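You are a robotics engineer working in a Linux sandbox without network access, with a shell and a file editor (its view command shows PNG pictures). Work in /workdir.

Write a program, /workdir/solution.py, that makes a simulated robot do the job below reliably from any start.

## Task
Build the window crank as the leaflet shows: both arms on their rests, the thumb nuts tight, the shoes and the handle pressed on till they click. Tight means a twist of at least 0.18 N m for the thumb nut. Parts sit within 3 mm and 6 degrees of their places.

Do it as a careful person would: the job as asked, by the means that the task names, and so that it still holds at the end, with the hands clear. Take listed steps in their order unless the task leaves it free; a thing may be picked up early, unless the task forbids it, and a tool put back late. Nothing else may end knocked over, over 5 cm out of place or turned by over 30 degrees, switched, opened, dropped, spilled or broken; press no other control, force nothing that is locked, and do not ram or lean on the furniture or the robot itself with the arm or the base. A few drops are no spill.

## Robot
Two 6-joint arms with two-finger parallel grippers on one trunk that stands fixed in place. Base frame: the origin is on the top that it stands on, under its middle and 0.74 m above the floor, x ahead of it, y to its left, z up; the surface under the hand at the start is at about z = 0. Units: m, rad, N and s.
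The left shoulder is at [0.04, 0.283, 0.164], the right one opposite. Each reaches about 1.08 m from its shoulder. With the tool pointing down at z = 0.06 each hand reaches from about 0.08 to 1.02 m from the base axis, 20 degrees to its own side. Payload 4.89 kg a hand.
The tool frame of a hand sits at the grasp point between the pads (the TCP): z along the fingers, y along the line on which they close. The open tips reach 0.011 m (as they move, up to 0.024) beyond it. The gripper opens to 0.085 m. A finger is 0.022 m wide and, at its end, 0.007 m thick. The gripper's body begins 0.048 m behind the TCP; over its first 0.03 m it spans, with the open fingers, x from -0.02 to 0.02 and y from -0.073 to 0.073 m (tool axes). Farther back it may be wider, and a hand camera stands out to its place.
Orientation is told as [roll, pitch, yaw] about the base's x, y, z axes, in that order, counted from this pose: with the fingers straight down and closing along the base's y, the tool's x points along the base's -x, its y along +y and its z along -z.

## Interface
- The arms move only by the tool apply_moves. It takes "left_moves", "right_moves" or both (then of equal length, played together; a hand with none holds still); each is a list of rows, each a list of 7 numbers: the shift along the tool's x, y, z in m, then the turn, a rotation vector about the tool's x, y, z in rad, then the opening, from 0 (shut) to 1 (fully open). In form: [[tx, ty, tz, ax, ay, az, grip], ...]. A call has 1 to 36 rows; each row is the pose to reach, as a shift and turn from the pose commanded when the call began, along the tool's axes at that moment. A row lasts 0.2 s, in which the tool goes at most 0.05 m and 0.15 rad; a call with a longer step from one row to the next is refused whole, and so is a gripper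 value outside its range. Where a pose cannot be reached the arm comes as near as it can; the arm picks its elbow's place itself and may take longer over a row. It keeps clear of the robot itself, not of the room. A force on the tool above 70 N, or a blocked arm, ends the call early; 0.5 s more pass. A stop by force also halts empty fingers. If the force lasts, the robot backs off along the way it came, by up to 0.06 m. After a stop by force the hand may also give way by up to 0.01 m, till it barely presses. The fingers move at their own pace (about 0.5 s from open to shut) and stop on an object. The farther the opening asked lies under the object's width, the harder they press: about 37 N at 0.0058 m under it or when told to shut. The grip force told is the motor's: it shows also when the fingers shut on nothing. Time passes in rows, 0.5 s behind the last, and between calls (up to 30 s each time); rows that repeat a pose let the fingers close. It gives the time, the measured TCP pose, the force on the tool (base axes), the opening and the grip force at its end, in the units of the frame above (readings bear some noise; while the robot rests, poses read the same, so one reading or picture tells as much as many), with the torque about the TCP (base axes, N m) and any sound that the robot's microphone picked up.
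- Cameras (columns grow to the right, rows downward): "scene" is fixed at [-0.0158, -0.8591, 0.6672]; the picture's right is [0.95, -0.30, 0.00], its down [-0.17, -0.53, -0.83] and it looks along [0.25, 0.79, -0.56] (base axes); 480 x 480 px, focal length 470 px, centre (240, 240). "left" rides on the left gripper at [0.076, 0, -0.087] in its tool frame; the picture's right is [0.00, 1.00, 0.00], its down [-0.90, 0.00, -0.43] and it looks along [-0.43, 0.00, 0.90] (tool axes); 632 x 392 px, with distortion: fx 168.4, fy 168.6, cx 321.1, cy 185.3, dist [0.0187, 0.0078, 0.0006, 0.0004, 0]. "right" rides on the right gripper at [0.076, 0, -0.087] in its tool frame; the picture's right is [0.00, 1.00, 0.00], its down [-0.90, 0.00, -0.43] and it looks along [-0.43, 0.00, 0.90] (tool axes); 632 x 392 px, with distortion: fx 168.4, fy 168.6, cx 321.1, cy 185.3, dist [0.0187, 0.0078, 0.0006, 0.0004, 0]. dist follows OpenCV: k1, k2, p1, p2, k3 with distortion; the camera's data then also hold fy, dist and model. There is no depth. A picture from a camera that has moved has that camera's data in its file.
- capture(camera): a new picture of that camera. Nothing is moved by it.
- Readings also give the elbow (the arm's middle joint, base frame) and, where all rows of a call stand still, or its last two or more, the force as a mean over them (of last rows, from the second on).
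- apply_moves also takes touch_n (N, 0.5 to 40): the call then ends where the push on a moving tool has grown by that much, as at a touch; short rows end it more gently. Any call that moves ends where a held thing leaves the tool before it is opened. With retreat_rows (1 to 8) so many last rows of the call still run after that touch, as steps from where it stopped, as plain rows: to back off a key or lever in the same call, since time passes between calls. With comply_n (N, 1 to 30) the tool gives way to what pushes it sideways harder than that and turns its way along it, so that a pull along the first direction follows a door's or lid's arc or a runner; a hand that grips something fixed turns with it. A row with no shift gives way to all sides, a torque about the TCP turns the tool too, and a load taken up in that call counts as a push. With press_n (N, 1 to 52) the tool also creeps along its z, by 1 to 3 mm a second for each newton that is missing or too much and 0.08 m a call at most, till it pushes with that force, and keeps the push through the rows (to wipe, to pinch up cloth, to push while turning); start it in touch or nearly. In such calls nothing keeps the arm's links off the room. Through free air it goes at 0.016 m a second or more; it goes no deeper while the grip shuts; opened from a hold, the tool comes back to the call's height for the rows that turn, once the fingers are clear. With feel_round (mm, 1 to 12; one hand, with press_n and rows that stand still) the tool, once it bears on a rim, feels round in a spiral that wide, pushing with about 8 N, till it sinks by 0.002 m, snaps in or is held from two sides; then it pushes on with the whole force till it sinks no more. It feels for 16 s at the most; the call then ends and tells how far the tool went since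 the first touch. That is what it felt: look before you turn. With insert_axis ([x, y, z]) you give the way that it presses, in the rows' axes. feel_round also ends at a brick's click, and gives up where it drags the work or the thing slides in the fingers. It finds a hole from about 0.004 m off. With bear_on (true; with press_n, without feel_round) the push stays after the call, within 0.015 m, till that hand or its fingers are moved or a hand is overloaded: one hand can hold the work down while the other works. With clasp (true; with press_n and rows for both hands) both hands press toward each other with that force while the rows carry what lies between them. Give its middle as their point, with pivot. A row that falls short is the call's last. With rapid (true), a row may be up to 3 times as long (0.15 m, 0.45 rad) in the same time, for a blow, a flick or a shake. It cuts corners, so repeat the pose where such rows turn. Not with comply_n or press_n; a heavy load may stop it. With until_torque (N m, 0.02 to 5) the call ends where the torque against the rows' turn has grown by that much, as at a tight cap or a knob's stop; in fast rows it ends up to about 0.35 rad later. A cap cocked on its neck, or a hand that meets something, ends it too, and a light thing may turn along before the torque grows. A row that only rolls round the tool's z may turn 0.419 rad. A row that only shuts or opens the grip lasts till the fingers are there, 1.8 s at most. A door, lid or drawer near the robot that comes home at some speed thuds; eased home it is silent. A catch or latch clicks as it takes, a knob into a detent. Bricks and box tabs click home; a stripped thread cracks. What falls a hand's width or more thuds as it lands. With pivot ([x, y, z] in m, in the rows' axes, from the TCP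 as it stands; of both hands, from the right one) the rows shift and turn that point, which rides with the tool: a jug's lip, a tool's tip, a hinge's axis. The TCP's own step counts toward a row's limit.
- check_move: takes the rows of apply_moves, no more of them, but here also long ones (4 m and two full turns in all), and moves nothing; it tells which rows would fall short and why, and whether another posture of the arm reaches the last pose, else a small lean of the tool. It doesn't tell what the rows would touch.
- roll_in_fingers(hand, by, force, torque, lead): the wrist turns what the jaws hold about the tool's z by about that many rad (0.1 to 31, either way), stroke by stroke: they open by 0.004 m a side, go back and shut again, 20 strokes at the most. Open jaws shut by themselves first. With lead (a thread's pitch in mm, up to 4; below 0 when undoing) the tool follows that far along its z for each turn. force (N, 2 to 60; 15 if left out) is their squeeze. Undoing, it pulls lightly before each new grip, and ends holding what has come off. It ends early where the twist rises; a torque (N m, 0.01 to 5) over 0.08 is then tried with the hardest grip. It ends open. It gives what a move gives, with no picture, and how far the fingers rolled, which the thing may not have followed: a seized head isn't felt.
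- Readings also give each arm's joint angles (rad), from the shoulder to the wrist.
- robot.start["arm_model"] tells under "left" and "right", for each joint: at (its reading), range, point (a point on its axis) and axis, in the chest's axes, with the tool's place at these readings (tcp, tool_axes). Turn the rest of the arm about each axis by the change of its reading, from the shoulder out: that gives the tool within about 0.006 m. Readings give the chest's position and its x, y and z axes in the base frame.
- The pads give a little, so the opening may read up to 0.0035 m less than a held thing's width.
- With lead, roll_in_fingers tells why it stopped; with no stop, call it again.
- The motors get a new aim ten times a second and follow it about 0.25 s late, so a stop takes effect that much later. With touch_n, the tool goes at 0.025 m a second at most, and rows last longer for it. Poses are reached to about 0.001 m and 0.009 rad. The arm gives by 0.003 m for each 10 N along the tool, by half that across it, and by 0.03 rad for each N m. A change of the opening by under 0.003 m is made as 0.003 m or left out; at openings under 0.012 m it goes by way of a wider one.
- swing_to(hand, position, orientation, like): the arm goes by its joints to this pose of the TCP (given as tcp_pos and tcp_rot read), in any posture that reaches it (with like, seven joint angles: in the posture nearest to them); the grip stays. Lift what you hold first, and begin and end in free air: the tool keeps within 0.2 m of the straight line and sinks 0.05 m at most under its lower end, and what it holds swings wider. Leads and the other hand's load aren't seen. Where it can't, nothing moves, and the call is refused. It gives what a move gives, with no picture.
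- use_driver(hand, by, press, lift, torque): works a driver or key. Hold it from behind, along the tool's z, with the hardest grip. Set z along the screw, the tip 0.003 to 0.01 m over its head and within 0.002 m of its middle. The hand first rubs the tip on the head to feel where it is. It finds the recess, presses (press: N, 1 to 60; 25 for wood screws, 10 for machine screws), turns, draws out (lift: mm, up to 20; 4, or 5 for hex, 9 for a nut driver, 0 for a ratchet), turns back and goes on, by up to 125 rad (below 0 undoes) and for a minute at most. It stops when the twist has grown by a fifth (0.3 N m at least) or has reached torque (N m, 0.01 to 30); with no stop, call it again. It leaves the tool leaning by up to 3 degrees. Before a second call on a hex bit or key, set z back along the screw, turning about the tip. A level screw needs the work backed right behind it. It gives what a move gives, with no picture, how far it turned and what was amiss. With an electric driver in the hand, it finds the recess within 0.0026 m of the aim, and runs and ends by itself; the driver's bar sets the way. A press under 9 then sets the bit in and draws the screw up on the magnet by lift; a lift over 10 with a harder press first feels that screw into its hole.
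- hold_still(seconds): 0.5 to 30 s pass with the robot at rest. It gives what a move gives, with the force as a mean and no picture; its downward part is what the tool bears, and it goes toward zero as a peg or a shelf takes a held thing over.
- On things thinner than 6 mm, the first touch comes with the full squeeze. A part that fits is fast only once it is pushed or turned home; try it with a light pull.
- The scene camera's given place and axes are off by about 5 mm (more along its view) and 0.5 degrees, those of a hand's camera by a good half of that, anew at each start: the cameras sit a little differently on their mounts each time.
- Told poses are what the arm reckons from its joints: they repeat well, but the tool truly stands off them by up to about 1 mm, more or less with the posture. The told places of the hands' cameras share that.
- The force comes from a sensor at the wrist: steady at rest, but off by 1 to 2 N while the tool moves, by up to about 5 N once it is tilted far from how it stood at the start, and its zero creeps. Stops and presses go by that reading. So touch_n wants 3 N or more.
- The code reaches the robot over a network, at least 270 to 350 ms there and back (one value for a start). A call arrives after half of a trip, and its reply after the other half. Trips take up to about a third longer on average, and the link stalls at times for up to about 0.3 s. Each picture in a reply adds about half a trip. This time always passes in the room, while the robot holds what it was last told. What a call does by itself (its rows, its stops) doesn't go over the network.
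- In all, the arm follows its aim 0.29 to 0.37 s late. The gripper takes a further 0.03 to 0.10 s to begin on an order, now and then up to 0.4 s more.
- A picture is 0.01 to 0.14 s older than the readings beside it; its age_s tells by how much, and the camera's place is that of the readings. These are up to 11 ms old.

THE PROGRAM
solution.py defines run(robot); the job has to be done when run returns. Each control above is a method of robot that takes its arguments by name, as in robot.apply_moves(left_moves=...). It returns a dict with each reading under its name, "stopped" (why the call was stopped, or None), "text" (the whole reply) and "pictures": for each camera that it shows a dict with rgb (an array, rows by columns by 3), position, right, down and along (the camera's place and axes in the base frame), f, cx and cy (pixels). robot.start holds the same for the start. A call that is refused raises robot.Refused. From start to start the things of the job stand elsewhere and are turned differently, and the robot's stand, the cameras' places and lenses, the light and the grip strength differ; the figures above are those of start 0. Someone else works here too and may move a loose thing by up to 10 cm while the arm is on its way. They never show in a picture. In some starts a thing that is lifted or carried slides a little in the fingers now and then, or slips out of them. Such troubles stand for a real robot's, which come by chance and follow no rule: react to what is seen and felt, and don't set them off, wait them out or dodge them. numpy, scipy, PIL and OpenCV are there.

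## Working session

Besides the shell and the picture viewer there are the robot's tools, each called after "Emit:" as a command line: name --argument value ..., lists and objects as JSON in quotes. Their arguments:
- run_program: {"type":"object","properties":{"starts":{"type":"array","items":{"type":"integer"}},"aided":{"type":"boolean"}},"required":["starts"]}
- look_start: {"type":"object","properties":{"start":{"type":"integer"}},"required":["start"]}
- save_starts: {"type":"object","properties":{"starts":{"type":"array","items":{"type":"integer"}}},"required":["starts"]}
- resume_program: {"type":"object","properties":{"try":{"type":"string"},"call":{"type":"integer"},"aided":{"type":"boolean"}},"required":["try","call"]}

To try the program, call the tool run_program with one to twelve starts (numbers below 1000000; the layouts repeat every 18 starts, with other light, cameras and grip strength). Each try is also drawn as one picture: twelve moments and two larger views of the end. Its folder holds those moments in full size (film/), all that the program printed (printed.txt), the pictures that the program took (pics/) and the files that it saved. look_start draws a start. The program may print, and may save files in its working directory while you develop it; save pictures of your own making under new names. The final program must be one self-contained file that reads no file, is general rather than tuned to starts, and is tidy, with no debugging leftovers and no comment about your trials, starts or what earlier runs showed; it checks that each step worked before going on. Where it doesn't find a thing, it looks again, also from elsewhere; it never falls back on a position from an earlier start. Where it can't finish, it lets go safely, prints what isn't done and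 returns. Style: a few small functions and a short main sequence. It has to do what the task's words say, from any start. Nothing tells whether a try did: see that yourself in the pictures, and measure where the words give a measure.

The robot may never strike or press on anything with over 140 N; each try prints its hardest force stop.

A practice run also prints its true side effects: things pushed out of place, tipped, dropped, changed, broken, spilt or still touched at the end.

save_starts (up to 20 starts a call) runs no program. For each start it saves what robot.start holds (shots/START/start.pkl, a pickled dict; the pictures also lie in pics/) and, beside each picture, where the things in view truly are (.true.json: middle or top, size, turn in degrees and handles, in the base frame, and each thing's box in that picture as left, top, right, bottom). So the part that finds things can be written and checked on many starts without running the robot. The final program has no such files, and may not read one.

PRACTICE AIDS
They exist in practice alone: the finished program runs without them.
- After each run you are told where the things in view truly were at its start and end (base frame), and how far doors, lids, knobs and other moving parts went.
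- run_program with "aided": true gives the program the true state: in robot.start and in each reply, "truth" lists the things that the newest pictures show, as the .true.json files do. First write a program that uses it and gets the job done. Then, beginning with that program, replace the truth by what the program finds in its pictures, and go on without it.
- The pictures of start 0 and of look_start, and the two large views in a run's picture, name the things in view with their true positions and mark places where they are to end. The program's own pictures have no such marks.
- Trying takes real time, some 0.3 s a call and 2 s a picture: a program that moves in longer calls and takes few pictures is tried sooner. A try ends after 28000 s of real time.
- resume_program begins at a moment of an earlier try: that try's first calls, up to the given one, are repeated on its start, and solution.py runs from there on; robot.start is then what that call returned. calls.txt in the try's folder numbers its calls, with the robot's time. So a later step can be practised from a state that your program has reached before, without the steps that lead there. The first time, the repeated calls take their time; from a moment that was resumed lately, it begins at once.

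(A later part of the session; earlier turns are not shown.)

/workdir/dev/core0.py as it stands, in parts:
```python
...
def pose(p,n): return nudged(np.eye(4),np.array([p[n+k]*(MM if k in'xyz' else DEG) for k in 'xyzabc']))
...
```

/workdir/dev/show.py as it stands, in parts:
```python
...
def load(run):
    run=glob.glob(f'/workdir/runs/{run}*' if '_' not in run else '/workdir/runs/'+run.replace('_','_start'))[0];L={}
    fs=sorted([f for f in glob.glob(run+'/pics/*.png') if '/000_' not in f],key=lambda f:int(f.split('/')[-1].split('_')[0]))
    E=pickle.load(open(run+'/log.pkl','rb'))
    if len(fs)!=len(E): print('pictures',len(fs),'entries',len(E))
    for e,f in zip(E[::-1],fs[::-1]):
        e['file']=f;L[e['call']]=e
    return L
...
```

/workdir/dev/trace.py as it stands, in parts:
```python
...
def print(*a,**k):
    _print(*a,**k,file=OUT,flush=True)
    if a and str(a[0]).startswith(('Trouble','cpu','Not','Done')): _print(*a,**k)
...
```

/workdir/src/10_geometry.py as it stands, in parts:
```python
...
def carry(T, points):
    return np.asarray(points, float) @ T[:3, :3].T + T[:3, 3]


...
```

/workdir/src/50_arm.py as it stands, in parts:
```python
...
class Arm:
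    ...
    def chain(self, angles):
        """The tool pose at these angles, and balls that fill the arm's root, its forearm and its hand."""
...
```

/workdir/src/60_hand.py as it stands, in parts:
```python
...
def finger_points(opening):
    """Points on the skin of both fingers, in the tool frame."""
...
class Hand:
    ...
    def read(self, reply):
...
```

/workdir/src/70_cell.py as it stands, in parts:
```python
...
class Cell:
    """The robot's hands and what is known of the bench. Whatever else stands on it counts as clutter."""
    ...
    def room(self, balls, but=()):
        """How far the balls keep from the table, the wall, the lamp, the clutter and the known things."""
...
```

```bash
cd /workdir && cat runs/053_start173/trace.txt | head -30; cat runs/053_start173/calls.txt | cut -c1-200; cat src/75_scout.py
```

```text
looking over the bench
Trouble: the left hand cannot look over the bench
Trouble: the left hand cannot look over the bench
Trouble: the left hand cannot look over the bench
Trouble: the left hand cannot look over the bench
Trouble: the left hand cannot look over the bench
Trouble: the left hand cannot look over the bench
Trouble: the left hand cannot look over the bench
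Trouble: the left hand cannot look over the bench
Trouble: the left hand cannot look over the bench
Trouble: the left hand cannot look over the bench
Traceback (most recent call last):
  File "solution.py", line 2277, in run
    if not attempt(cell,step): raise Trouble('gave up')
                               ^^^^^^^^^^^^^^^^^^^^^^^^
<run_path>.Trouble: gave up

cpu 141 calls 20
1 1.5 s apply_moves
2 3.0 s apply_moves
3 24.8 s apply_moves
4 26.0 s apply_moves
5 48.8 s apply_moves
6 49.9 s apply_moves
7 63.8 s apply_moves
8 64.9 s apply_moves
9 79.3 s apply_moves
10 80.5 s apply_moves
11 94.5 s apply_moves
12 95.7 s apply_moves
13 109.5 s apply_moves
14 110.7 s apply_moves
15 123.7 s apply_moves
16 124.9 s apply_moves
17 138.0 s apply_moves
18 139.2 s apply_moves
19 152.4 s apply_moves
20 153.5 s apply_moves
# ---------------------------------------------------------------- getting to know the bench

LIKENESS = {"base": 0.3, "leaflet": 0.3, "board": 0.3, "cover": 0.55, "arm": 0.55, "worm": 0.5, "handle": 0.65,
            "nut": 0.4, "bushing": 0.45, "shoe": 0.42}


def survey(cell, hand, side):
    """Pictures of one side of the bench from above the leaflet's height."""
    views, x = [], cell.dice.uniform(0.33, 0.38)
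    for y in (0.1, 0.38, 0.66):
        with contextlib.suppress(NoWay):
            cell.travel(hand, upright([x, side * y, 0.33]) @ turn(12 * DEG * Y))
            views.append(cell.look(hand))
    cell.park(hand)
    if not views:
        raise NoWay(f"the {hand.side} hand cannot look over the bench")
    hand.table_hue = table_hue(views, GROUND[:270:3, ::3].reshape(-1, 3))
    return views


def best_sighting(cell, kind, views, radius, centre=None, but=()):
    """The best likeness of the kind in the views, near the given centre or else below each camera, with its pose."""
    known, open_ground = cell.besides(*but), cell.clutter_gaps > 0.01
    found = [sighting(kind, view, known, view.eye if centre is None else centre, radius, open_ground) for view in views]
    return max(found, key=lambda pair: pair[0])


def fit_sliding(shape, poses, views, along, across=0):
    """The best fit from the poses, slid by up to so many mm along and across a long thing."""
    slides = list(itertools.product(range(-along, along + 1, 8), range(-across, across + 1, 12)))
    poses = [T @ shift(x * MM, y * MM, 0) for T in poses for x, y in slides]
    for reaches, kept in (((4,), 12), ((4, 3, 2), 1)):
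        poses = [fit(shape, T, views, (6, 8, 0.1, 0.1, 0.1, 3), reaches) for T in poses]
        poses = sorted(poses, key=lambda T: -evidence(shape, T, views))[:kept]
    return poses[0]


def find_fixture(cell, kind, views, radius, centre=None):
    """Adds the base, a board or the leaflet. Little of the leaflet shows, so all sightings of it are tried."""
    sighted = sorted((best_sighting(cell, kind, [view], radius, centre) for view in views), key=lambda pair: -pair[0])
    rivals, across, sureness = (len(views), 12, 0.32) if kind == "leaflet" else (1, 0, 0.15)
    poses = [T for score, T in sighted[:rivals] if score > LIKENESS[kind]]
    views = [view.among(cell.things) for view in views]
    T = fit_sliding(SHAPES[kind], poses, views, 72, across) if poses else None
    if T is None or support(SHAPES[kind], T, views).mean() < sureness:
        raise Trouble(f"the {kind} was not found")
    cell.things.append(Thing(kind, T))
    return cell.things[-1]


def map_clutter(cell, views):
    """Marks as clutter each wide patch that no view shows as bare table and no known thing accounts for."""
    bare = np.zeros(GROUND.shape[:2], bool)
    for view in views:
        maps, seen = top_view(view, GROUND, ())
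        bare |= seen & (maps["table"] > 0.5)
    points = GROUND[~bare]
    bare[~bare] = np.min([thing.shape.clearance(thing.pose, points) for thing in cell.things], axis=0) < 0.02
    disc = cv2.getStructuringElement(cv2.MORPH_ELLIPSE, (31, 31))
    clutter = cv2.morphologyEx((~bare).astype(np.uint8), cv2.MORPH_OPEN, disc)
    cell.clutter_top, cell.clutter_gaps = 0.145, PITCH * cv2.distanceTransform(1 - clutter, cv2.DIST_L2, 5)


def fit_with_camera(shape, start, views):
    """The shape's pose as the views show it, once the mount of their camera has been corrected to suit them."""
    hand, found = views[0].hand, []
    for x, y in itertools.product((0, -4 * MM, 4 * MM), repeat=2):
        hand.mount = MOUNT @ shift(x, y, 0)
        T = fit_sliding(shape, [start], views, 24)
        T = fit(shape, T, views, (5, 5, 0.5, 0.1, 0.1, 2), (6, 5, 4, 3, 2, 1.5, 1.5), calibrate=True)
        found.append((evidence(shape, T, views), T, hand.mount))
    _, T, hand.mount = max(found, key=lambda result: result[0])
    return T


def calibrate(cell, hand):
    """Corrects the hand's camera from four views of the base, and notes where this hand sees the base."""
    base, views = cell.base, []
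    for reach in (0.18, 0.15, 0.15, 0.15):
        views.append(cell.look_at(carry(base.pose, 0.1 * Z), reach, [hand], views).among(cell.besides(base)))
    T = fit_with_camera(base.shape, base.pose, views)
    if support(base.shape, T, views).mean() < 0.35:
        raise Trouble("the base does not look as it should")
    if hand is cell.hands[0]:
        cell.move_base(T)
    hand.skew = inv(base.pose) @ T


def shows_label(view, T):
    """Whether the view shows the base, taken at about this pose, paler at the label's place than above and below it."""
    T = fit(SHAPES["base"], T, [view], (4, 4, 2, 0.1, 0.1, 1), (5, 3, 2, 1.5))
    points = carry(T, MM * np.array([(x, -45.3, z) for z in range(9, 60, 3) for x in range(55, 150, 4)]))
    redness = np.median(sample(hues(view.picture["rgb"])[1], view.project(points.reshape(17, -1, 3))), axis=1)
    return view.sees(points).mean() > 0.6 and (np.minimum(redness[:-10], redness[10:]) - redness[5:-5]).max() > 0.07


def face_crank_side(cell):
    """Turns the base's frame so that the side with the label is at -y."""
    sides = sorted((cell.base.pose, cell.base.pose @ turn(np.pi * Z)), key=lambda T: -T[0, 1])
    for (reach, slant), T in itertools.product(((0.22, 0), (0.15, 0.6), (0.15, -0.6)), sides):
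        with contextlib.suppress(NoWay):
            view = cell.look_at(carry(T, [0.1, -0.045, 0.033]), reach, facing=T[:3, :3] @ [slant, 1, -0.9])
            if shows_label(view.among(cell.besides(cell.base)), T):
                return cell.move_base(T)
    raise Trouble("the crank side's label was not found")


def notice(cell, views, radius=0.22):
    """Adds the parts that are still missing from the stock and show in the views."""
    for kind, count in STOCK.items():
        while len(cell.all(kind)) < count:
            score, T = best_sighting(cell, kind, views, radius)
            if score < LIKENESS[kind]:
                break
            cell.things.append(Thing(kind, T))


def take_stock(cell, board):
    """Looks over a parts board and around it, and tells from the parts on it where its rails or cradles are."""
    views = [cell.look_at(carry(board.pose, [0, y, 0.01]), 0.27, facing=0.1 * X - Z) for y in (-0.07, 0.07)]
    board.pose = fit(board.shape, board.pose, [view.among(cell.things) for view in views], (4, 4, 0.1, 0.1, 0.1, 2))
    notice(cell, views)
    for kind, name in (("worm", "worm board"), ("arm", "gear board")):
        for x, y, _ in (carry(inv(board.pose), part.middle) for part in cell.all(kind)):
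            if abs(x) < 0.09 and abs(y) < 0.145:
                board.shape, board.pose = SHAPES[name], board.pose @ turn(np.pi * (y < 0) * Z)


def get_to_know(cell):
    for hand in cell.hands:
        hand.glide(shift(0, 0, max(0.0, 0.36 - hand.pose[2, 3])) @ hand.aim)
    views = survey(cell, cell.hands[0], 1) + survey(cell, cell.hands[1], -1)
    cell.things, cell.clutter_gaps = cell.all("foot"), np.ones(GROUND.shape[:2])
    cell.base = find_fixture(cell, "base", views, 0.36)
    for kind, offset, radius in (("leaflet", 0.2 * X, 0.35), ("board", 0.31 * Y, 0.18), ("board", -0.31 * Y, 0.18)):
        find_fixture(cell, kind, views, radius, cell.base.pose[:3, 3] + offset)
    leaflet = cell.all("leaflet")[0]
    cell.wall = leaflet.pose[0, 3] + 0.16
    map_clutter(cell, views)
    face_crank_side(cell)
    for hand in cell.hands:
        calibrate(cell, hand)
    views = [view.among(cell.besides(leaflet)) for view in views]
    leaflet.pose = fit_sliding(leaflet.shape, [leaflet.pose], views, 8, 12)
    for board in cell.all("board"):
        take_stock(cell, board)
    for kind, count in STOCK.items():
        near = np.mean([part.middle for part in cell.all(kind)] or [cell.base.middle], axis=0)
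        search(cell, near, lambda: len(cell.all(kind)) == count, tries=4)


def find_base_again(cell):
    """Looks whether the base has been pushed, and follows it."""
    base, views = cell.base, []
    for _ in range(3):
        views.append(cell.look_at(base.middle, 0.25, [views[0].hand] if views else None, views))
        skew, built = views[0].hand.skew, [thing for thing in cell.things if thing.seat is not None]
        sighted = best_sighting(cell, "base", views, 0.15, base.middle, [base, *built])[1]
        starts = [base.pose @ skew, *(sighted @ turn(a * Z) for a in (0, np.pi) if sighted is not None)]
        for T in (T for T in starts if T[:3, 0] @ base.pose[:3, 0] > 0):
            cell.move_base(T @ inv(skew))
            T = fit_sliding(base.shape, [T], [view.among(cell.besides(base)) for view in views], 24)
            T = fit(base.shape, T, views, (2, 2, 0.3, 0.05, 0.05, 1), (2, 1.5))
            if support(base.shape, T, views).mean() > 0.35:
                return cell.move_base(T @ inv(skew))
        cell.move_base(starts[0] @ inv(skew))
    raise Trouble("the base was not found again")


def loose(cell, kind):
    return [part for part in cell.all(kind) if part.seat is None]


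def search(cell, around, found, tries=99):
    """Looks for missing parts until found() holds, first around the given point, then all over the job's place."""
    spots = [np.array([x, cell.base.pose[1, 3] + y, 0]) for x in (0.16, 0.42) for y in (-0.45, -0.22, 0, 0.22, 0.45)]
    spots = [around * [1, 1, 0], *sorted(spots, key=lambda spot: np.linalg.norm(spot - around))]
    for facing, spot in itertools.islice(itertools.product((-Z, -0.5 * X - Z), spots), tries):
        if not found():
            with contextlib.suppress(NoWay):
                notice(cell, [cell.look_at(spot, 0.28, facing=facing)])
    return found()


def close_reach(part):
    """The distance from which a camera shows the part best."""
    return 0.125 + min(part.shape.size, 0.07)


def inspect(cell, part):
    """Measures a loose part from close by, following it if it has been moved. Returns whether it was there."""
    kind, looks, views, sighted = part.kind, [], [], []
    for _ in range(7):
        try:
            looks.append(cell.look_at(part.middle, close_reach(part), [view.hand for view in views[:1]], looks,
                                      -Z if len(looks) > len(views) else None))
        except NoWay:
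            break
        found = (best_sighting(cell, kind, looks[-1:], radius, part.middle, [part]) for radius in (0.03, 0.15))
        T = next((T for score, T in found if score > LIKENESS[kind]), None)
        if T is not None and np.linalg.norm(carry(T, middle_of(kind)) - part.middle) > 0.03:
            part.pose, looks, views, sighted = T, [], [], []
        elif T is not None:
            views.append(looks[-1].among(cell.besides(part)))
            sighted.append(T)
            if len(views) > 1:
                part.pose, part.fallen = measure(kind, views, sighted), False
                plain = abs(part.pose[2, 2]) > np.cos(1 * DEG) and support(part.shape, part.pose, views).mean() > 0.4
                if plain or len(views) > 2:
                    break
        elif len(looks) > 2 * len(views) + 1:
            break
    return len(views) > 1


def hunt(cell, part):
    """Looks for a part that may lie anyhow, on the work or beside it: from afar, then from close by.
    Returns whether it was there."""
    views, centre = [], part.middle * [1, 1, 0] + 0.09 * Z
    for reach, radius, least in ((0.22, 0.16, 0.9), (close_reach(part), 0.05, 1.25)):
        for k in range(3):
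            with contextlib.suppress(NoWay):
                views.append(cell.look_at(centre, reach, [view.hand for view in views[:1]], views[len(views) - k:]))
        if not views:
            return False
        score, T = stray_pose(part.kind, views, cell.besides(part), centre, radius, cell.clutter_gaps > 0.01, cell.dice)
        if score < least:
            return False
        part.pose = T
        centre = part.middle
    return True


def lies_plainly(part):
    return lowest(part.shape, part.pose) < 0.03 and (part.kind in ROUND or part.pose[2, 2] > np.cos(12 * DEG))


def locate(cell, kind, near):
    """The loose part of the kind that lies nearest to the point, freshly measured."""
    guessed = False
    for _ in range(5):
        if not loose(cell, kind):
            if guessed:
                break
            guessed = not search(cell, near, lambda: loose(cell, kind))
            if guessed:
                cell.things.append(Thing(kind, cell.base.pose @ shift(cell.dice.uniform(-0.15, 0.15), 0, 0)))
            for part in loose(cell, kind):
                part.fallen = True
        part = min(loose(cell, kind), key=lambda part: np.linalg.norm(part.middle - near))
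        hunted = part.fallen and hunt(cell, part)
        if hunted and not lies_plainly(part) or inspect(cell, part) or hunted:
            return part
        cell.things.remove(part)
        near = part.middle
    raise Trouble(f"no loose {kind} was found")
```

View /workdir/runs/053_start173/film.png

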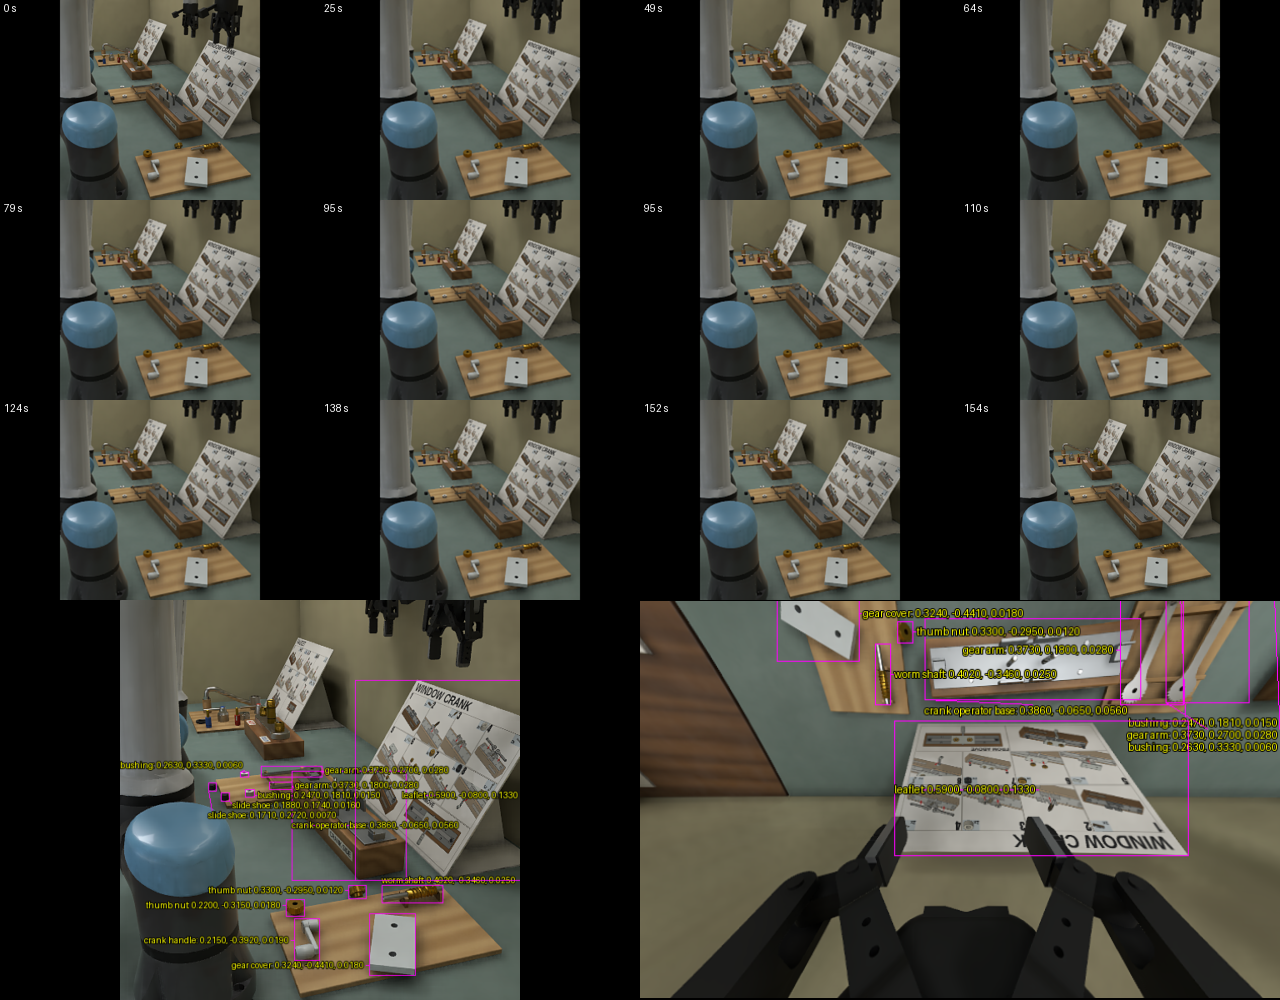

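Emit:
save_starts --starts '[173,174]'

```text
shots/173: start.pkl, pics/000_scene.true.json, pics/000_right.true.json, pics/000_left.true.json
shots/174: start.pkl, pics/000_scene.true.json, pics/000_right.true.json, pics/000_left.true.json
```

```bash
cd /workdir && cat src/50_arm.py src/60_hand.py src/70_cell.py
```

```text
# ---------------------------------------------------------------- the arms' reach

DOWN = np.diag([-1.0, 1.0, -1.0, 1.0])
JOINTS = [0, 1, 3, 4, 5, 6]
PARKS = [np.array([pan, -0.3, 1.0, 0.7, np.pi / 2, 0.0]) for pan in (-0.7, 0.0, 0.55)]
EASE = np.array([0.3, 0.0, 1.9, 1.9, np.pi / 2, 0.0])
HAND_BALLS = np.array([[0, 0, -0.085, 0.04], [0, 0.038, -0.07, 0.03], [0, -0.038, -0.07, 0.03],
                       [0.082, 0, -0.099, 0.032], [0.05, 0, -0.12, 0.025]])


def upright(position, yaw=0.0):
    """A tool pose with the fingers straight down."""
    return shift(position) @ turn(yaw * Z) @ DOWN


def balls_along(a, b, radius, count):
    return np.c_[np.linspace(a, b, count), np.full(count, radius)]


def ball_gap(a, b):
    return (np.linalg.norm(a[:, None, :3] - b[None, :, :3], axis=2) - a[:, None, 3] - b[None, :, 3]).min()


class Arm:
    """The links of one arm. The left one is reckoned as the mirror image of a right one."""

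    def __init__(self, start, side):
        model = start["arm_model"][side]
        self.mirror = np.diag([1.0, -1.0 if side == "left" else 1.0, 1.0, 1.0])
        points = carry(self.mirror, np.array(model["point"])[JOINTS] + start["chest position"])
        tcp = carry(self.mirror, np.add(model["tcp"], start["chest position"]))
        across = heading(model["at"][0] + np.pi / 2)
        flat = points - np.outer(points @ across, across)
        link = unit(carry(self.mirror, model["axis"][5]))
        self.root = points[0]
        self.offsets = (points - self.root) @ across
        self.upper, self.fore = np.linalg.norm(flat[2:4] - flat[1:3], axis=1)
        self.wrist = abs((points[5] - points[4]) @ link)
        self.tool = np.linalg.norm(np.cross(tcp - points[4], link))
        self.limits = np.array(model["range"])[JOINTS] + [0.04, -0.04]

    def solve(self, T):
        """The joint angles for a tool pose, elbow up; None if it is out of reach."""
        T = self.mirror @ T @ self.mirror
        z = T[:3, 2]
        centre = T[:3, 3] - self.tool * z - self.root
        radius = np.hypot(*centre[:2])
        if radius < self.offsets[4] + 0.02:
            return None
        pan = np.arctan2(centre[1], centre[0]) - np.arcsin(self.offsets[4] / radius)
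        forward, across = heading(pan), heading(pan + np.pi / 2)
        if abs(z @ across) > 0.93:
            return None
        link = unit(np.cross(z, across))
        out, up = (centre - self.wrist * link) @ np.c_[forward, Z]
        bend = (out ** 2 + up ** 2 - self.upper ** 2 - self.fore ** 2) / (2 * self.upper * self.fore)
        if abs(bend) > 0.97:
            return None
        bend = np.arccos(bend)
        lift = np.arctan2(out, up) - np.arctan2(self.fore * np.sin(bend), self.upper + self.fore * np.cos(bend))
        nod = lift + bend + np.arctan2(link[2], link @ forward)
        roll = np.arctan2(T[:3, 1] @ link, -T[:3, 0] @ link)
        angles = np.array([pan, lift, bend, nod, np.arccos(z @ across), roll])
        return angles if ((self.limits[:, 0] < angles) & (angles < self.limits[:, 1])).all() else None

    def chain(self, angles):
        """The tool pose at these angles, and balls that fill the arm's root, its forearm and its hand."""
        pan, lift, bend, nod, swing, roll = angles
        forward, across = heading(pan), heading(pan + np.pi / 2)
        upper, fore, link = (np.sin(a) * forward + np.cos(a) * Z
                             for a in (lift, lift + bend, lift + bend - nod + np.pi / 2))
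        z = np.cos(swing) * across + np.sin(swing) * np.cross(across, link)
        elbow = self.root + self.upper * upper
        wrist = elbow + self.fore * fore + self.offsets[3] * across
        knuckle = wrist + (self.offsets[4] - self.offsets[3]) * across
        centre = knuckle + self.wrist * link
        T = frame(centre + self.tool * z, z, -link) @ turn(roll * Z)
        side = self.offsets[1] * across
        root = np.r_[[[*self.root[:2], 0.05, 0.071]],
                     balls_along(self.root - 0.08 * Z, self.root + 0.02 * Z, 0.066, 4),
                     balls_along(self.root, self.root + 1.1 * side, 0.062, 4),
                     balls_along(self.root + side, elbow + side, 0.055, 10)]
        forearm = np.r_[balls_along(elbow + 1.1 * side, elbow, 0.062, 4), balls_along(elbow, wrist, 0.045, 10)]
        hand = np.r_[balls_along(wrist - 0.02 * across, knuckle, 0.042, 4),
                     balls_along(knuckle - 0.02 * link, centre, 0.042, 4),
                     balls_along(centre - 0.02 * z, centre + 0.14 * z, 0.04, 5),
                     np.c_[carry(T, HAND_BALLS[:, :3]), HAND_BALLS[:, 3]]]
        return (self.mirror @ T @ self.mirror, *(balls @ self.mirror for balls in (root, forearm, hand)))


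# ---------------------------------------------------------------- the hands

FULL = 0.085
TIGHT = 0.27  # N m, half as much again as the nuts need


class Trouble(Exception):
    """A step went wrong or cannot be done as things stand."""


class NoWay(Trouble):
    """The planned pose cannot be reached; nothing is amiss with the work."""


def tip_reach(opening):
    """How far the finger tips stand beyond the TCP: they swing forward as they shut."""
    return np.sqrt(0.0575 ** 2 - (opening / 2 - 0.0057) ** 2) - 0.033


@functools.lru_cache(64)
def finger_points(opening):
    """Points on the skin of both fingers, in the tool frame."""
    pad = [(x, y, z) for x in (-11, -5.5, 0, 5.5, 11) for y in (0, 7) for z in (0, 6, 12, 20, 28, 37)]
    back = [(x, y, z) for x in (-8, 0, 8) for y, z in ((11, 9), (15, 17), (20, 26), (26, 36), (32, 46), (34, 58))]
    links = [(x, y, z) for x in (-19.5, 19.5) for y, z in ((7, 40), (2, 46), (12, 46), (7, 54), (7, 62))]
    points = np.array(pad + back + links) * MM * [1, 1, -1] + [0, opening / 2, tip_reach(opening)]
    return np.r_[points, points * [1, -1, 1]]


def gripper_shape(opening):
    s, tip, inner = Shape(), tip_reach(opening) / MM, opening / 2 / MM
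    for k in (-1, 1):
        s.box((-11, 11), (k * (inner + 1.5), k * (inner + 7)), (tip - 38, tip - 1.5))
        s.box((-8, 8), (k * (inner + 5), k * (inner + 13)), (tip - 45, tip - 7))
        s.box((-20, 20), (k * (0.72 * inner + 2), k * (inner + 34)), (-90, tip - 42))
    return s.box((-20, 20), (-75, 75), (-140, -50)).box((-38, 38), (-75, 75), (-140, -70))


def steps_needed(poses, step):
    gaps = np.array([difference(b, a) for a, b in zip(poses, poses[1:])])
    return max(np.linalg.norm(gaps[:, :3], axis=1).max() / step, np.linalg.norm(gaps[:, 3:], axis=1).max() / 0.14)


def straight(start, goal, step=0.04):
    count = max(1, int(np.ceil(steps_needed([start, goal], step))))
    return [nudged(start, difference(goal, start) * k / count) for k in range(1, count + 1)]


class Hand:
    def __init__(self, robot, side):
        self.robot, self.side = robot, side
        self.arm = Arm(robot.start, side)
        self.mount, self.table_hue = MOUNT, None
        self.skew = np.eye(4)  # where this hand sees the base, in the frame of the base
        self.load, self.hold = None, None  # the part in the fingers, and its pose in the tool frame
        self.source = None  # the pose in which that part lay
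        self.gap, self.heard = FULL, ""
        self.read(robot.start)
        self.aim = self.pose

    def read(self, reply):
        self.reply = reply
        self.heard += str(reply.get("heard", ""))
        self.pose = shift(reply[self.side + "_tcp_pos"])
        self.pose[:3, :3] = Rotation.from_euler("xyz", reply[self.side + "_tcp_rot"]).as_matrix() @ DOWN[:3, :3]
        self.angles = np.array(reply[self.side + "_joint angles"])[JOINTS]
        self.opening = reply[self.side + "_opening"]
        self.force = np.array(reply[self.side + "_force"])
        if self.load:
            self.load.pose = self.pose @ self.hold

    def call(self, control, **arguments):
        try:
            return getattr(self.robot, control)(**arguments)
        except self.robot.Refused as refusal:
            raise Trouble(f"{control} was refused: {refusal}") from None

    def carry_as(self, T):
        """Notes the load's present pose."""
        self.load.pose, self.hold = T, inv(self.pose) @ T

    def check_load(self):
        """Raises Trouble if the fingers have lost their load, and notes where the part may have landed."""
        if self.load and self.opening < 0.6 * self.load.width:
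            part, self.load = self.load, None
            part.fallen = True
            part.pose = shift(*part.middle[:2], 0.012) @ shift(-middle_of(part.kind))
            raise Trouble(f"the {part.kind} slipped out of the fingers")

    def rows(self, poses):
        """The poses as rows from the present aim, with turns that go on smoothly past half a round."""
        rows, last = [], np.zeros(3)
        for T in inv(self.aim) @ np.array(poses):
            ways = rotvec(T) - np.outer((0, 1, -1), unit(rotvec(T) + 1e-12) * 2 * np.pi)
            last = min(ways, key=lambda way: np.linalg.norm(way - last))
            rows.append([*map(float, T[:3, 3]), *map(float, last), self.gap / FULL])
        return {self.side + "_moves": rows}

    def objection(self, poses):
        """The first of the poses that the robot's own guard would keep the arm from, if there is one."""
        poses = [poses[k] for k in np.linspace(len(poses) - 1, 0, min(len(poses), 36)).round().astype(int)[::-1]]
        short = re.search(r"fall short: row (\d+)", self.call("check_move", **self.rows(poses))["text"])
        return poses[int(short[1]) - 1] if short else None

    def follow(self, poses, **options):
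        """Runs the poses as rows. Returns why the arm stopped, if it did."""
        while poses:
            poses = [T for a, b in zip([self.aim, *poses], poses) for T in straight(a, b, 0.048)]
            run, poses = poses[:36], poses[36:]
            self.read(self.call("apply_moves", **self.rows(run), **options))
            aim = run[-1]
            error = difference(self.pose, aim)
            if self.reply["stopped"] or "press_n" in options or np.linalg.norm(error[:3]) > 3 * MM:
                self.aim = self.pose
            else:
                self.aim = nudged(aim, error * np.repeat([1.0 if distance(aim, self.aim) > 0.04 else 0.4, 0.3], 3))
            self.check_load()
            if self.reply["stopped"] or distance(self.pose, aim) > 0.02 and not options:
                return self.reply["stopped"] or "it fell short"
        return None

    def glide(self, goal, step=0.04, **options):
        return self.follow(straight(self.aim, goal, step), **options)

    def settle(self, goal):
        """Goes to the pose, and tries again while the joints' friction leaves the tool off it."""
        for _ in range(5):
            self.glide(goal)
            if distance(self.pose, goal) < 0.3 * MM and np.linalg.norm(difference(self.pose, goal)[3:]) < 0.25 * DEG:
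                break

    def press(self, force, way=None, rows=2, **options):
        """Pushes along the tool, or in the given direction."""
        if way is not None:
            options["insert_axis"] = [float(c) for c in way @ self.aim[:3, :3]]
        self.follow([self.aim] * rows, press_n=force, **options)

    def screw(self):
        """Rolls the nut between the fingers down its thread. Returns whether it came tight."""
        for _ in range(5):
            self.read(self.call("roll_in_fingers", hand=self.side, by=31, force=20, torque=TIGHT, lead=1.5))
            self.aim = self.pose
            if "stopped:" in self.reply["text"]:
                break
        return "torque asked for" in self.reply["text"]

    def set_gap(self, gap):
        self.gap = float(np.clip(gap, 0, FULL))
        self.follow([self.aim])

    def let_go(self, play=8 * MM):
        self.load = None
        self.set_gap(self.opening + play)

    def strain(self, T):
        """How unlike the arm's ease a tool pose is."""
        angles = self.arm.solve(T)
        if angles is None:
            return np.inf
        return (angle_between(T[:3, 2], -Z) / (35 * DEG)) ** 2 + 0.12 * np.abs(angles - EASE).sum()


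# ---------------------------------------------------------------- the workplace and ways through it

# Distances that an arm keeps from the robot itself. The robot's own guard has nothing against the first.
BERTHS = np.arange(38, 12, -4) * MM
PLAY = 9 * MM  # how much wider than a part the fingers open
SKIES = (0.08, 0.15, 0.19)  # heights of travel; a part is carried at the lowest that is clear
CEILING = 0.96  # a lamp hangs over the bench
MAST = np.r_[balls_along([0, 0, 0.03], [0, 0, 0.08], 0.06, 2), balls_along([0.04, 0, 0.09], [-0.08, 0, 0.09], 0.035, 4),
             balls_along([-0.01, 0, 0.1], [-0.2, 0, 1.0], 0.04, 16)]


def ground_index(points):
    cells = np.round((points[..., :2] - GROUND[0, 0, :2]) / PITCH).astype(int)
    return tuple(np.clip(cells, 0, np.array(GROUND.shape[:2]) - 1).T)


def way_out(T):
    """The tool lifted off a pose, with half of its lean, and then drawn back."""
    return [shift(0.03 * unit(Z - T[:3, 2])) @ T @ shift(0, 0, -back) for back in (0, 0.05)]


class Cell:
    """The robot's hands and what is known of the bench. Whatever else stands on it counts as clutter."""

    def __init__(self, robot):
        self.hands = [Hand(robot, side) for side in ("left", "right")]
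        self.things = [Thing("foot", shift(carry(hand.arm.mirror, hand.arm.root) * [1, 1, 0])) for hand in self.hands]
        self.base = None
        self.wall = 0.63  # how far ahead the bench ends
        self.clutter_top, self.clutter_gaps = 0.0, np.ones(GROUND.shape[:2])
        self.placing = None  # the part that is being built in, and its seat
        self.berth, self.play = BERTHS[0], PLAY
        self.barred = []  # what has proved impossible: a hand, its pose and the other arm's angles
        self.dice = np.random.default_rng(0)

    def other(self, hand):
        return self.hands[hand is self.hands[0]]

    def all(self, kind):
        return [thing for thing in self.things if thing.kind == kind]

    def besides(self, *things):
        return [thing for thing in self.things if thing not in things]

    def heard_click(self):
        """Whether there has been a click since the last part was fetched."""
        return any("snap" in hand.heard for hand in self.hands)

    def room(self, balls, but=()):
        """How far the balls keep from the table, the wall, the lamp, the clutter and the known things."""
        centres, radii = balls[:, :3], balls[:, 3]
        clutter = np.hypot(self.clutter_gaps[ground_index(centres)], np.maximum(centres[:, 2] - self.clutter_top, 0))
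        gaps = np.min([clutter, centres[:, 2], CEILING - centres[:, 2], self.wall - centres[:, 0]], axis=0)
        least = (gaps - radii).min()
        for thing in self.besides(*but, *(hand.load for hand in self.hands)):
            near = np.linalg.norm(centres - thing.pose[:3, 3], axis=1) - radii < thing.shape.size + least
            if least > 0 and near.any():
                least = min(least, (thing.shape.clearance(thing.pose, centres[near]) - radii[near]).min())
        return least

    def clear(self, hand, angles, others, margin, gaps=None, but=()):
        """Whether the arm at these angles is clear of the room, of itself and of the other arm in one of its postures.
        The fingers are taken with the given gaps, or else as they are now and with their load."""
        if angles is None:
            return False
        T, root, forearm, front = hand.arm.chain(angles)
        points = [finger_points(gap) for gap in gaps or [hand.opening]]
        if hand.load and not gaps:
            points.append(carry(hand.hold, hand.load.shape.skin))
        fingers = np.pad(carry(T, np.concatenate(points)), ((0, 0), (0, 1)))
        if self.room(fingers, but) < margin or self.room(np.r_[forearm, front], but) < 6 * MM:
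            return False
        fingers = fingers[::5]
        tool, moving = np.r_[front[-10:], fingers], np.r_[root[9:], forearm, front, fingers]
        own = min(ball_gap(root, np.r_[front, tool]), ball_gap(MAST, moving) + 0.022)
        if own < self.berth or ball_gap(forearm, tool) < 0.02:
            return False
        barred = [q for who, pose, q in self.barred if who is hand and steps_needed([pose, T], 0.02) < 1]
        return any(ball_gap(moving, np.concatenate(self.other(hand).arm.chain(q)[1:])) > self.berth
                   and all(np.abs(q - bar).max() > 0.1 for bar in barred) for q in others)

    def reaches(self, hand, poses, margin, **how):
        """Whether the hand can take these poses, and rise from the last, once the other arm has made room."""
        return all(self.clear(hand, hand.arm.solve(T), PARKS, margin, **how) for T in [*poses, *way_out(poses[-1])])

    def bar(self, hand, T):
        """Keeps the hand from this pose for the rest of the step."""
        self.barred += [(hand, T, park) for park in PARKS]

    def rise(self, hand, T, sky, others):
        """Rows from T straight up to the travelling height, as far as they are clear, with a pause at the top."""
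        lift = max(sky - T[2, 3], min(0.035, SKIES[-1] - T[2, 3]))
        rows = straight(T, shift(lift * Z) @ T, 0.02) if lift > 0.005 else []
        rows = list(itertools.takewhile(lambda T: self.clear(hand, hand.arm.solve(T), others, 0.1 * MM), rows))
        return rows + rows[-1:]

    def sweep(self, hand, stations, sky, others):
        """Rows that go by the joints through the stations, high except near both ends. None if they are not clear."""
        ends = [hand.arm.chain(q)[0][:3, 3] for q in (stations[0], stations[-1])]
        rows = []
        for a, b in zip(stations, stations[1:]):
            count = int(10 * steps_needed([hand.arm.chain(q)[0] for q in np.linspace(a, b, 11)], 0.042)) + 1
            for q in np.linspace(a, b, count + 1)[1:]:
                rows.append(hand.arm.chain(q)[0])
                x, y, z = rows[-1][:3, 3]
                floor = min([sky] + [end[2] + 0.4 * np.hypot(x - end[0], y - end[1]) for end in ends]) - 0.015
                margin = np.interp(min(np.linalg.norm(rows[-1][:3, 3] - end) for end in ends), (0.01, 0.05), (4, 15))
                if z < floor or not self.clear(hand, q, others, margin * MM):
                    return None
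            rows.append(rows[-1])
        return rows

    def route(self, hand, goal, others, then):
        """Rows to the goal: up, across and down, with detours where needed. None if no clear way is found, or if the
        robot would be in its own way at the poses to follow."""
        here, there = hand.arm.solve(hand.aim), hand.arm.solve(goal)
        if not (self.clear(hand, there, others, MM)
                and all(self.clear(hand, hand.arm.solve(T), others, -np.inf) for T in then)):
            return None
        for sky in SKIES[int(not hand.load and distance(hand.aim, goal) > 0.12):]:
            up, down = self.rise(hand, hand.aim, sky, others), self.rise(hand, goal, sky, others)
            start = hand.arm.solve(up[-1]) if up else hand.angles if here is None else here
            end = hand.arm.solve(down[-1]) if down else there
            for attempt in range(160 if sky == SKIES[-1] else 1):
                detour = [self.waypoint(hand, start + share * (end - start), attempt % 2)
                          for share in np.sort(self.dice.random(min(2, -(-attempt // 50))))]
                rows = all(q is not None for q in detour) and self.sweep(hand, [start, *detour, end], sky, others)
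                if rows:
                    return up + rows + down[-3::-1] + [goal]
        return None

    def waypoint(self, hand, angles, by_joints):
        """Joint angles some way off the given ones, by chance."""
        if by_joints:
            return hand.arm.solve(hand.arm.chain(angles + self.dice.normal(0, 0.3, 6))[0])
        return hand.arm.solve(shift(self.dice.normal([0.02, 0, 0.06], [0.07, 0.09, 0.06])) @ hand.arm.chain(angles)[0])

    def drive(self, hand, rows):
        stopped = hand.follow(rows)
        if stopped:
            self.bar(hand, rows[-1])
            raise Trouble(f"the {hand.side} hand was stopped on its way: {stopped}")

    def go(self, hand, goal, then=()):
        """Goes to the goal by a clear way that the robot's own guard allows, too. Returns whether there was one."""
        for _ in range(4):
            rows = self.route(hand, goal, [self.other(hand).angles], then)
            if not rows:
                break
            objection = hand.objection([*rows, *then])
            if objection is None:
                self.drive(hand, rows)
                return True
            self.barred.append((hand, objection, self.other(hand).angles))
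        return False

    def park(self, hand, parks=PARKS):
        return any(self.go(hand, hand.arm.chain(park)[0]) for park in parks)

    def travel(self, hand, goal, then=()):
        """Takes the hand to the goal, after the other arm has made room for it and for the poses to follow."""
        for last in (False, True):
            if self.go(hand, goal, then) or any(
                    self.route(hand, goal, [park], then) and self.park(self.other(hand), [park])
                    and self.go(hand, goal, then) for park in PARKS):
                return
            if last or not self.park(hand):
                self.bar(hand, goal)
                raise NoWay(f"there is no clear way for the {hand.side} hand")

    def robot_balls(self, hand):
        """Balls that fill what the hand's camera may see of the robot, apart from its own gripper."""
        balls = [*hand.arm.chain(hand.angles)[1:3], *self.other(hand).arm.chain(self.other(hand).angles)[1:], MAST]
        return np.concatenate(balls) + [0, 0, 0, 0.012]

    def look(self, hand):
        return View(hand.call("capture", camera=hand.side)["pictures"][hand.side], hand, self.robot_balls(hand))

    def viewpoints(self, point, reach, hands, unlike, facing):
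        """Hands and tool poses that show the point from about this far, best first: from another side than the
        given views, or in the given direction."""
        options = []
        for hand, yaw, lean, further in itertools.product(
                hands, np.arange(0, 360, 20), (0, -20, 20, -40), (0, 0.04, 0.1, 0.18)):
            T = turn(yaw * DEG * Z) @ turn(lean * DEG * Y) @ DOWN
            sight = T[:3, :3] @ unit([-np.interp(reach, (0.15, 0.2), (0.4, 0.15)), 0, 1])
            T = shift(point - (reach + further) * sight) @ T @ shift(-MOUNT[:3, 3])
            angles = hand.arm.solve(T)
            if angles is not None:
                cost = 12 * sum(max(0, 0.65 - angle_between(sight, point - view.eye)) for view in unlike)
                cost += 6 * angle_between(sight, facing) if facing is not None else abs(lean) / 25
                options.append((cost + 25 * further + 0.15 * np.abs(angles - hand.angles).sum(), hand, T))
        for _, hand, T in sorted(options, key=lambda option: option[0]):
            if self.reaches(hand, [T], 12 * MM, gaps=[FULL]) and self.in_sight(point, carry(T, MOUNT[:3, 3])):
                yield hand, T

    def in_sight(self, point, eye):
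        tall = self.all("base") + self.all("leaflet") + self.all("foot")
        above = point[None] + unit(eye - point) * 0.015
        return not any(thing.shape.hides(thing.pose, above, eye).any() for thing in tall)

    def look_at(self, point, reach, hands=None, unlike=(), facing=None):
        hands = [hand for hand in hands or self.hands if not hand.load]
        for hand, T in itertools.islice(self.viewpoints(point, reach, hands, unlike, facing), 0, 15, 3):
            with contextlib.suppress(NoWay):
                self.travel(hand, T)
                if hand.gap < FULL:
                    hand.set_gap(FULL)
                return self.look(hand)
        raise NoWay(f"no hand can look at {np.round(point, 3)}")

    def move_base(self, T):
        self.base.pose = T
        for thing in self.things:
            if thing.seat is not None:
                thing.pose = T @ thing.seat
```

```bash
cd /workdir && cat > /tmp/t1.py <<'E'
import pickle,glob
exec(''.join(open(f).read() for f in sorted(glob.glob('src/*.py'))))
np.set_printoptions(suppress=True,linewidth=170,precision=3)
class R:
    def __init__(s,k): s.start=pickle.load(open(f'shots/{k}/start.pkl','rb'))
for k in sorted(int(p.split('/')[1]) for p in glob.glob('shots/*')):
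    r=R(k);c=Cell(r)
    print(k,[ (h.pose[:3,3]) for h in c.hands],[round(c.room(np.pad(carry(h.pose,finger_points(h.opening)),((0,0),(0,1))))*1e3) for h in c.hands],[round(c.room(np.concatenate(h.arm.chain(h.angles)[2:]))*1e3) for h in c.hands])
E
./py /tmp/t1.py
```

```text
0 [array([0.517, 0.217, 0.371]), array([ 0.536, -0.168,  0.343])] [93, 74] [70, 52]
1 [array([0.488, 0.374, 0.316]), array([ 0.56 , -0.031,  0.324])] [123, 50] [100, 28]
2 [array([0.587, 0.288, 0.288]), array([ 0.507, -0.24 ,  0.373])] [24, 104] [1, 81]
3 [array([0.317, 0.79 , 0.324]), array([0.381, 0.072, 0.37 ])] [294, 229] [271, 177]
4 [array([0.614, 0.401, 0.344]), array([ 0.558, -0.062,  0.318])] [-3, 53] [-26, 30]
5 [array([0.54 , 0.46 , 0.328]), array([ 0.555, -0.079,  0.357])] [70, 55] [48, 32]
6 [array([0.504, 0.468, 0.317]), array([ 0.558, -0.059,  0.316])] [107, 52] [84, 30]
7 [array([0.505, 0.245, 0.297]), array([ 0.527, -0.191,  0.339])] [105, 83] [83, 61]
8 [array([0.38 , 0.678, 0.316]), array([ 0.537, -0.165,  0.375])] [231, 74] [208, 51]
9 [array([0.328, 0.74 , 0.279]), array([ 0.474, -0.03 ,  0.292])] [268, 137] [260, 115]
10 [array([0.58 , 0.196, 0.329]), array([ 0.61 , -0.282,  0.344])] [31, 0] [8, -22]
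11 [array([0.638, 0.247, 0.287]), array([ 0.508, -0.238,  0.343])] [-28, 103] [-50, 81]
12 [array([0.643, 0.474, 0.334]), array([ 0.556, -0.08 ,  0.363])] [-33, 55] [-54, 33]
13 [array([ 0.473, -0.04 ,  0.28 ]), array([ 0.443, -0.669,  0.277])] [137, 167] [111, 145]
14 [array([0.54 , 0.387, 0.359]), array([ 0.555, -0.08 ,  0.358])] [70, 55] [48, 32]
15 [array([0.543, 0.142, 0.288]), array([ 0.513, -0.282,  0.287])] [68, 97] [45, 75]
16 [array([0.642, 0.405, 0.324]), array([ 0.513, -0.282,  0.272])] [-31, 97] [-54, 75]
17 [array([0.49 , 0.273, 0.346]), array([ 0.544, -0.138,  0.268])] [121, 66] [98, 43]
173 [array([0.625, 0.306, 0.267]), array([ 0.533, -0.175,  0.312])] [-15, 78] [-37, 55]
174 [array([0.637, 0.492, 0.34 ]), array([ 0.558, -0.061,  0.305])] [-27, 53] [-49, 30]
```

```bash
cd /workdir && grep -n "wall" /tmp/src_bak/*.py /tmp/src_bak2/*.py src/*.py | cut -c1-220; ls runs | tail -40; ls runs/049_start155; grep -n "def get_to_know" -A8 /tmp/src_bak/75_scout.py
```

```text
/tmp/src_bak/70_cell.py:28:        self.wall = 0.63  # how far ahead the bench ends
/tmp/src_bak/70_cell.py:45:        """How far the balls keep from the table, the wall, the lamp, the clutter and the known things."""
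/tmp/src_bak/70_cell.py:48:        least = (np.min([clutter, centres[:, 2], CEILING - centres[:, 2], self.wall - centres[:, 0]], axis=0) - radii).min()
/tmp/src_bak/75_scout.py:135:    cell.wall = leaflet.pose[0, 3] + 0.16
/tmp/src_bak2/70_cell.py:28:        self.wall = 0.63  # how far ahead the bench ends
/tmp/src_bak2/70_cell.py:49:        """How far the balls keep from the table, the wall, the lamp, the clutter and the known things."""
/tmp/src_bak2/70_cell.py:52:        least = (np.min([clutter, centres[:, 2], CEILING - centres[:, 2], self.wall - centres[:, 0]], axis=0) - radii).min()
/tmp/src_bak2/75_scout.py:135:    cell.wall = leaflet.pose[0, 3] + 0.16
src/70_cell.py:29:        self.wall = 0.63  # how far ahead the bench ends
src/70_cell.py:50:        """How far the balls keep from the table, the wall, the lamp, the clutter and the known things."""
src/70_cell.py:53:        gaps = np.min([clutter, centres[:, 2], CEILING - centres[:, 2], self.wall - centres[:, 0]], axis=0)
src/75_scout.py:138:    cell.wall = leaflet.pose[0, 3] + 0.16
045_start139
046_start137
047_start135
047_start139
047_start144
047_start145
047_start146
047_start147
047_start148
047_start149
047_start150
048_start139
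049_start151
049_start152
049_start153
049_start154
049_start155
049_start156
049_start157
049_start158
049_start159
050_start160
050_start161
050_start162
050_start163
050_start164
050_start165
050_start166
050_start167
050_start168
051_start167
052_start169
052_start170
052_start171
052_start172
053_start173
053_start174
053_start175
053_start176
053_start177
calls.txt
ck1.pkl
ck10.pkl
ck11.pkl
ck12.pkl
ck13.pkl
ck14.pkl
ck15.pkl
ck16.pkl
ck2.pkl
ck3.pkl
ck4.pkl
ck5.pkl
ck6.pkl
ck7.pkl
ck8.pkl
ck9.pkl
film
film.png
log.pkl
pics
printed.txt
solution.py
trace.txt
126:def get_to_know(cell):
127-    for hand in cell.hands:
128-        hand.glide(shift(0, 0, max(0.0, 0.36 - hand.pose[2, 3])) @ hand.aim)
129-    views = survey(cell, cell.hands[0], 1) + survey(cell, cell.hands[1], -1)
130-    cell.things, cell.clutter_gaps = cell.all("foot"), np.ones(GROUND.shape[:2])
131-    cell.base = find_fixture(cell, "base", views, 0.36)
132-    for kind, offset, radius in (("leaflet", 0.2 * X, 0.35), ("board", 0.31 * Y, 0.18), ("board", -0.31 * Y, 0.18)):
133-        find_fixture(cell, kind, views, radius, cell.base.pose[:3, 3] + offset)
134-    leaflet = cell.all("leaflet")[0]
```

```bash
cd /workdir && cat > /tmp/t2.py <<'E'
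import json,glob,numpy as np,re
for d in sorted(glob.glob('runs/0[45]*_start*')):
    k=int(d.split('start')[1])
    if k%18 in (2,4,10,11,12,16):
        f=sorted(glob.glob(d+'/pics/000_left.json'))+sorted(glob.glob(d+'/pics/000_right.json'))
        print(d,k%18,[np.round(json.load(open(x))['position'],3) for x in f])
E
./py /tmp/t2.py; head -5 runs/049_start155/trace.txt; head -8 runs/049_start155/calls.txt
```

```text
runs/040_start124 16 []
runs/041_start128 2 [array([0.455, 0.181, 0.446]), array([ 0.424, -0.253,  0.431])]
runs/041_start130 4 [array([0.476, 0.509, 0.414]), array([ 0.474, -0.111,  0.42 ])]
runs/042_start136 10 [array([0.526, 0.31 , 0.418]), array([ 0.456, -0.176,  0.436])]
runs/042_start137 11 [array([0.534, 0.248, 0.37 ]), array([ 0.527, -0.25 ,  0.437])]
runs/042_start138 12 [array([0.479, 0.426, 0.428]), array([ 0.478, -0.084,  0.39 ])]
runs/042_start142 16 [array([0.394, 0.305, 0.456]), array([ 0.436, -0.282,  0.358])]
runs/043_start137 11 []
runs/046_start137 11 []
runs/047_start146 2 [array([0.446, 0.206, 0.365]), array([ 0.49 , -0.215,  0.361])]
runs/047_start148 4 [array([0.366, 0.405, 0.457]), array([ 0.483, -0.041,  0.423])]
runs/049_start154 10 [array([0.45 , 0.192, 0.358]), array([ 0.435, -0.232,  0.453])]
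runs/049_start155 11 [array([0.502, 0.299, 0.416]), array([ 0.43 , -0.243,  0.366])]
runs/049_start156 12 [array([0.425, 0.33 , 0.414]), array([ 0.472, -0.122,  0.352])]
runs/050_start160 16 [array([0.481, 0.288, 0.382]), array([ 0.437, -0.282,  0.382])]
runs/050_start164 2 [array([0.54 , 0.343, 0.352]), array([ 0.461, -0.161,  0.409])]
runs/050_start166 4 [array([0.391, 0.31 , 0.356]), array([ 0.472, -0.119,  0.394])]
runs/052_start172 10 [array([0.425, 0.251, 0.459]), array([ 0.456, -0.18 ,  0.379])]
runs/053_start173 11 [array([0.549, 0.306, 0.353]), array([ 0.457, -0.175,  0.399])]
runs/053_start174 12 [array([0.559, 0.493, 0.426]), array([ 0.482, -0.061,  0.392])]
looking over the bench
 cal left skew[0. 0. 0.] base[386.5 -65.1   0.3] yaw-87.1
 cal right skew[ 0.2 -0.6  0.1] base[386.5 -65.1   0.3] yaw-87.1
 #61 notice 8s arm[374 180] arm[374 270] bus[264 334] bus[248 180] sho[186 174] sho[174 272]
 #67 notice 6s arm[374 180] arm[374 270] bus[264 334] bus[248 180] sho[186 174] sho[174 272] cov[ 324 -442] wor[ 404 -346] han[ 214 -392] nut[ 328 -296] nut[ 218 -316]
1 1.1 s apply_moves
2 2.6 s apply_moves
3 2.9 s check_move
4 5.9 s apply_moves
5 6.2 s capture
6 6.6 s check_move
7 9.6 s apply_moves
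8 9.9 s capture
```

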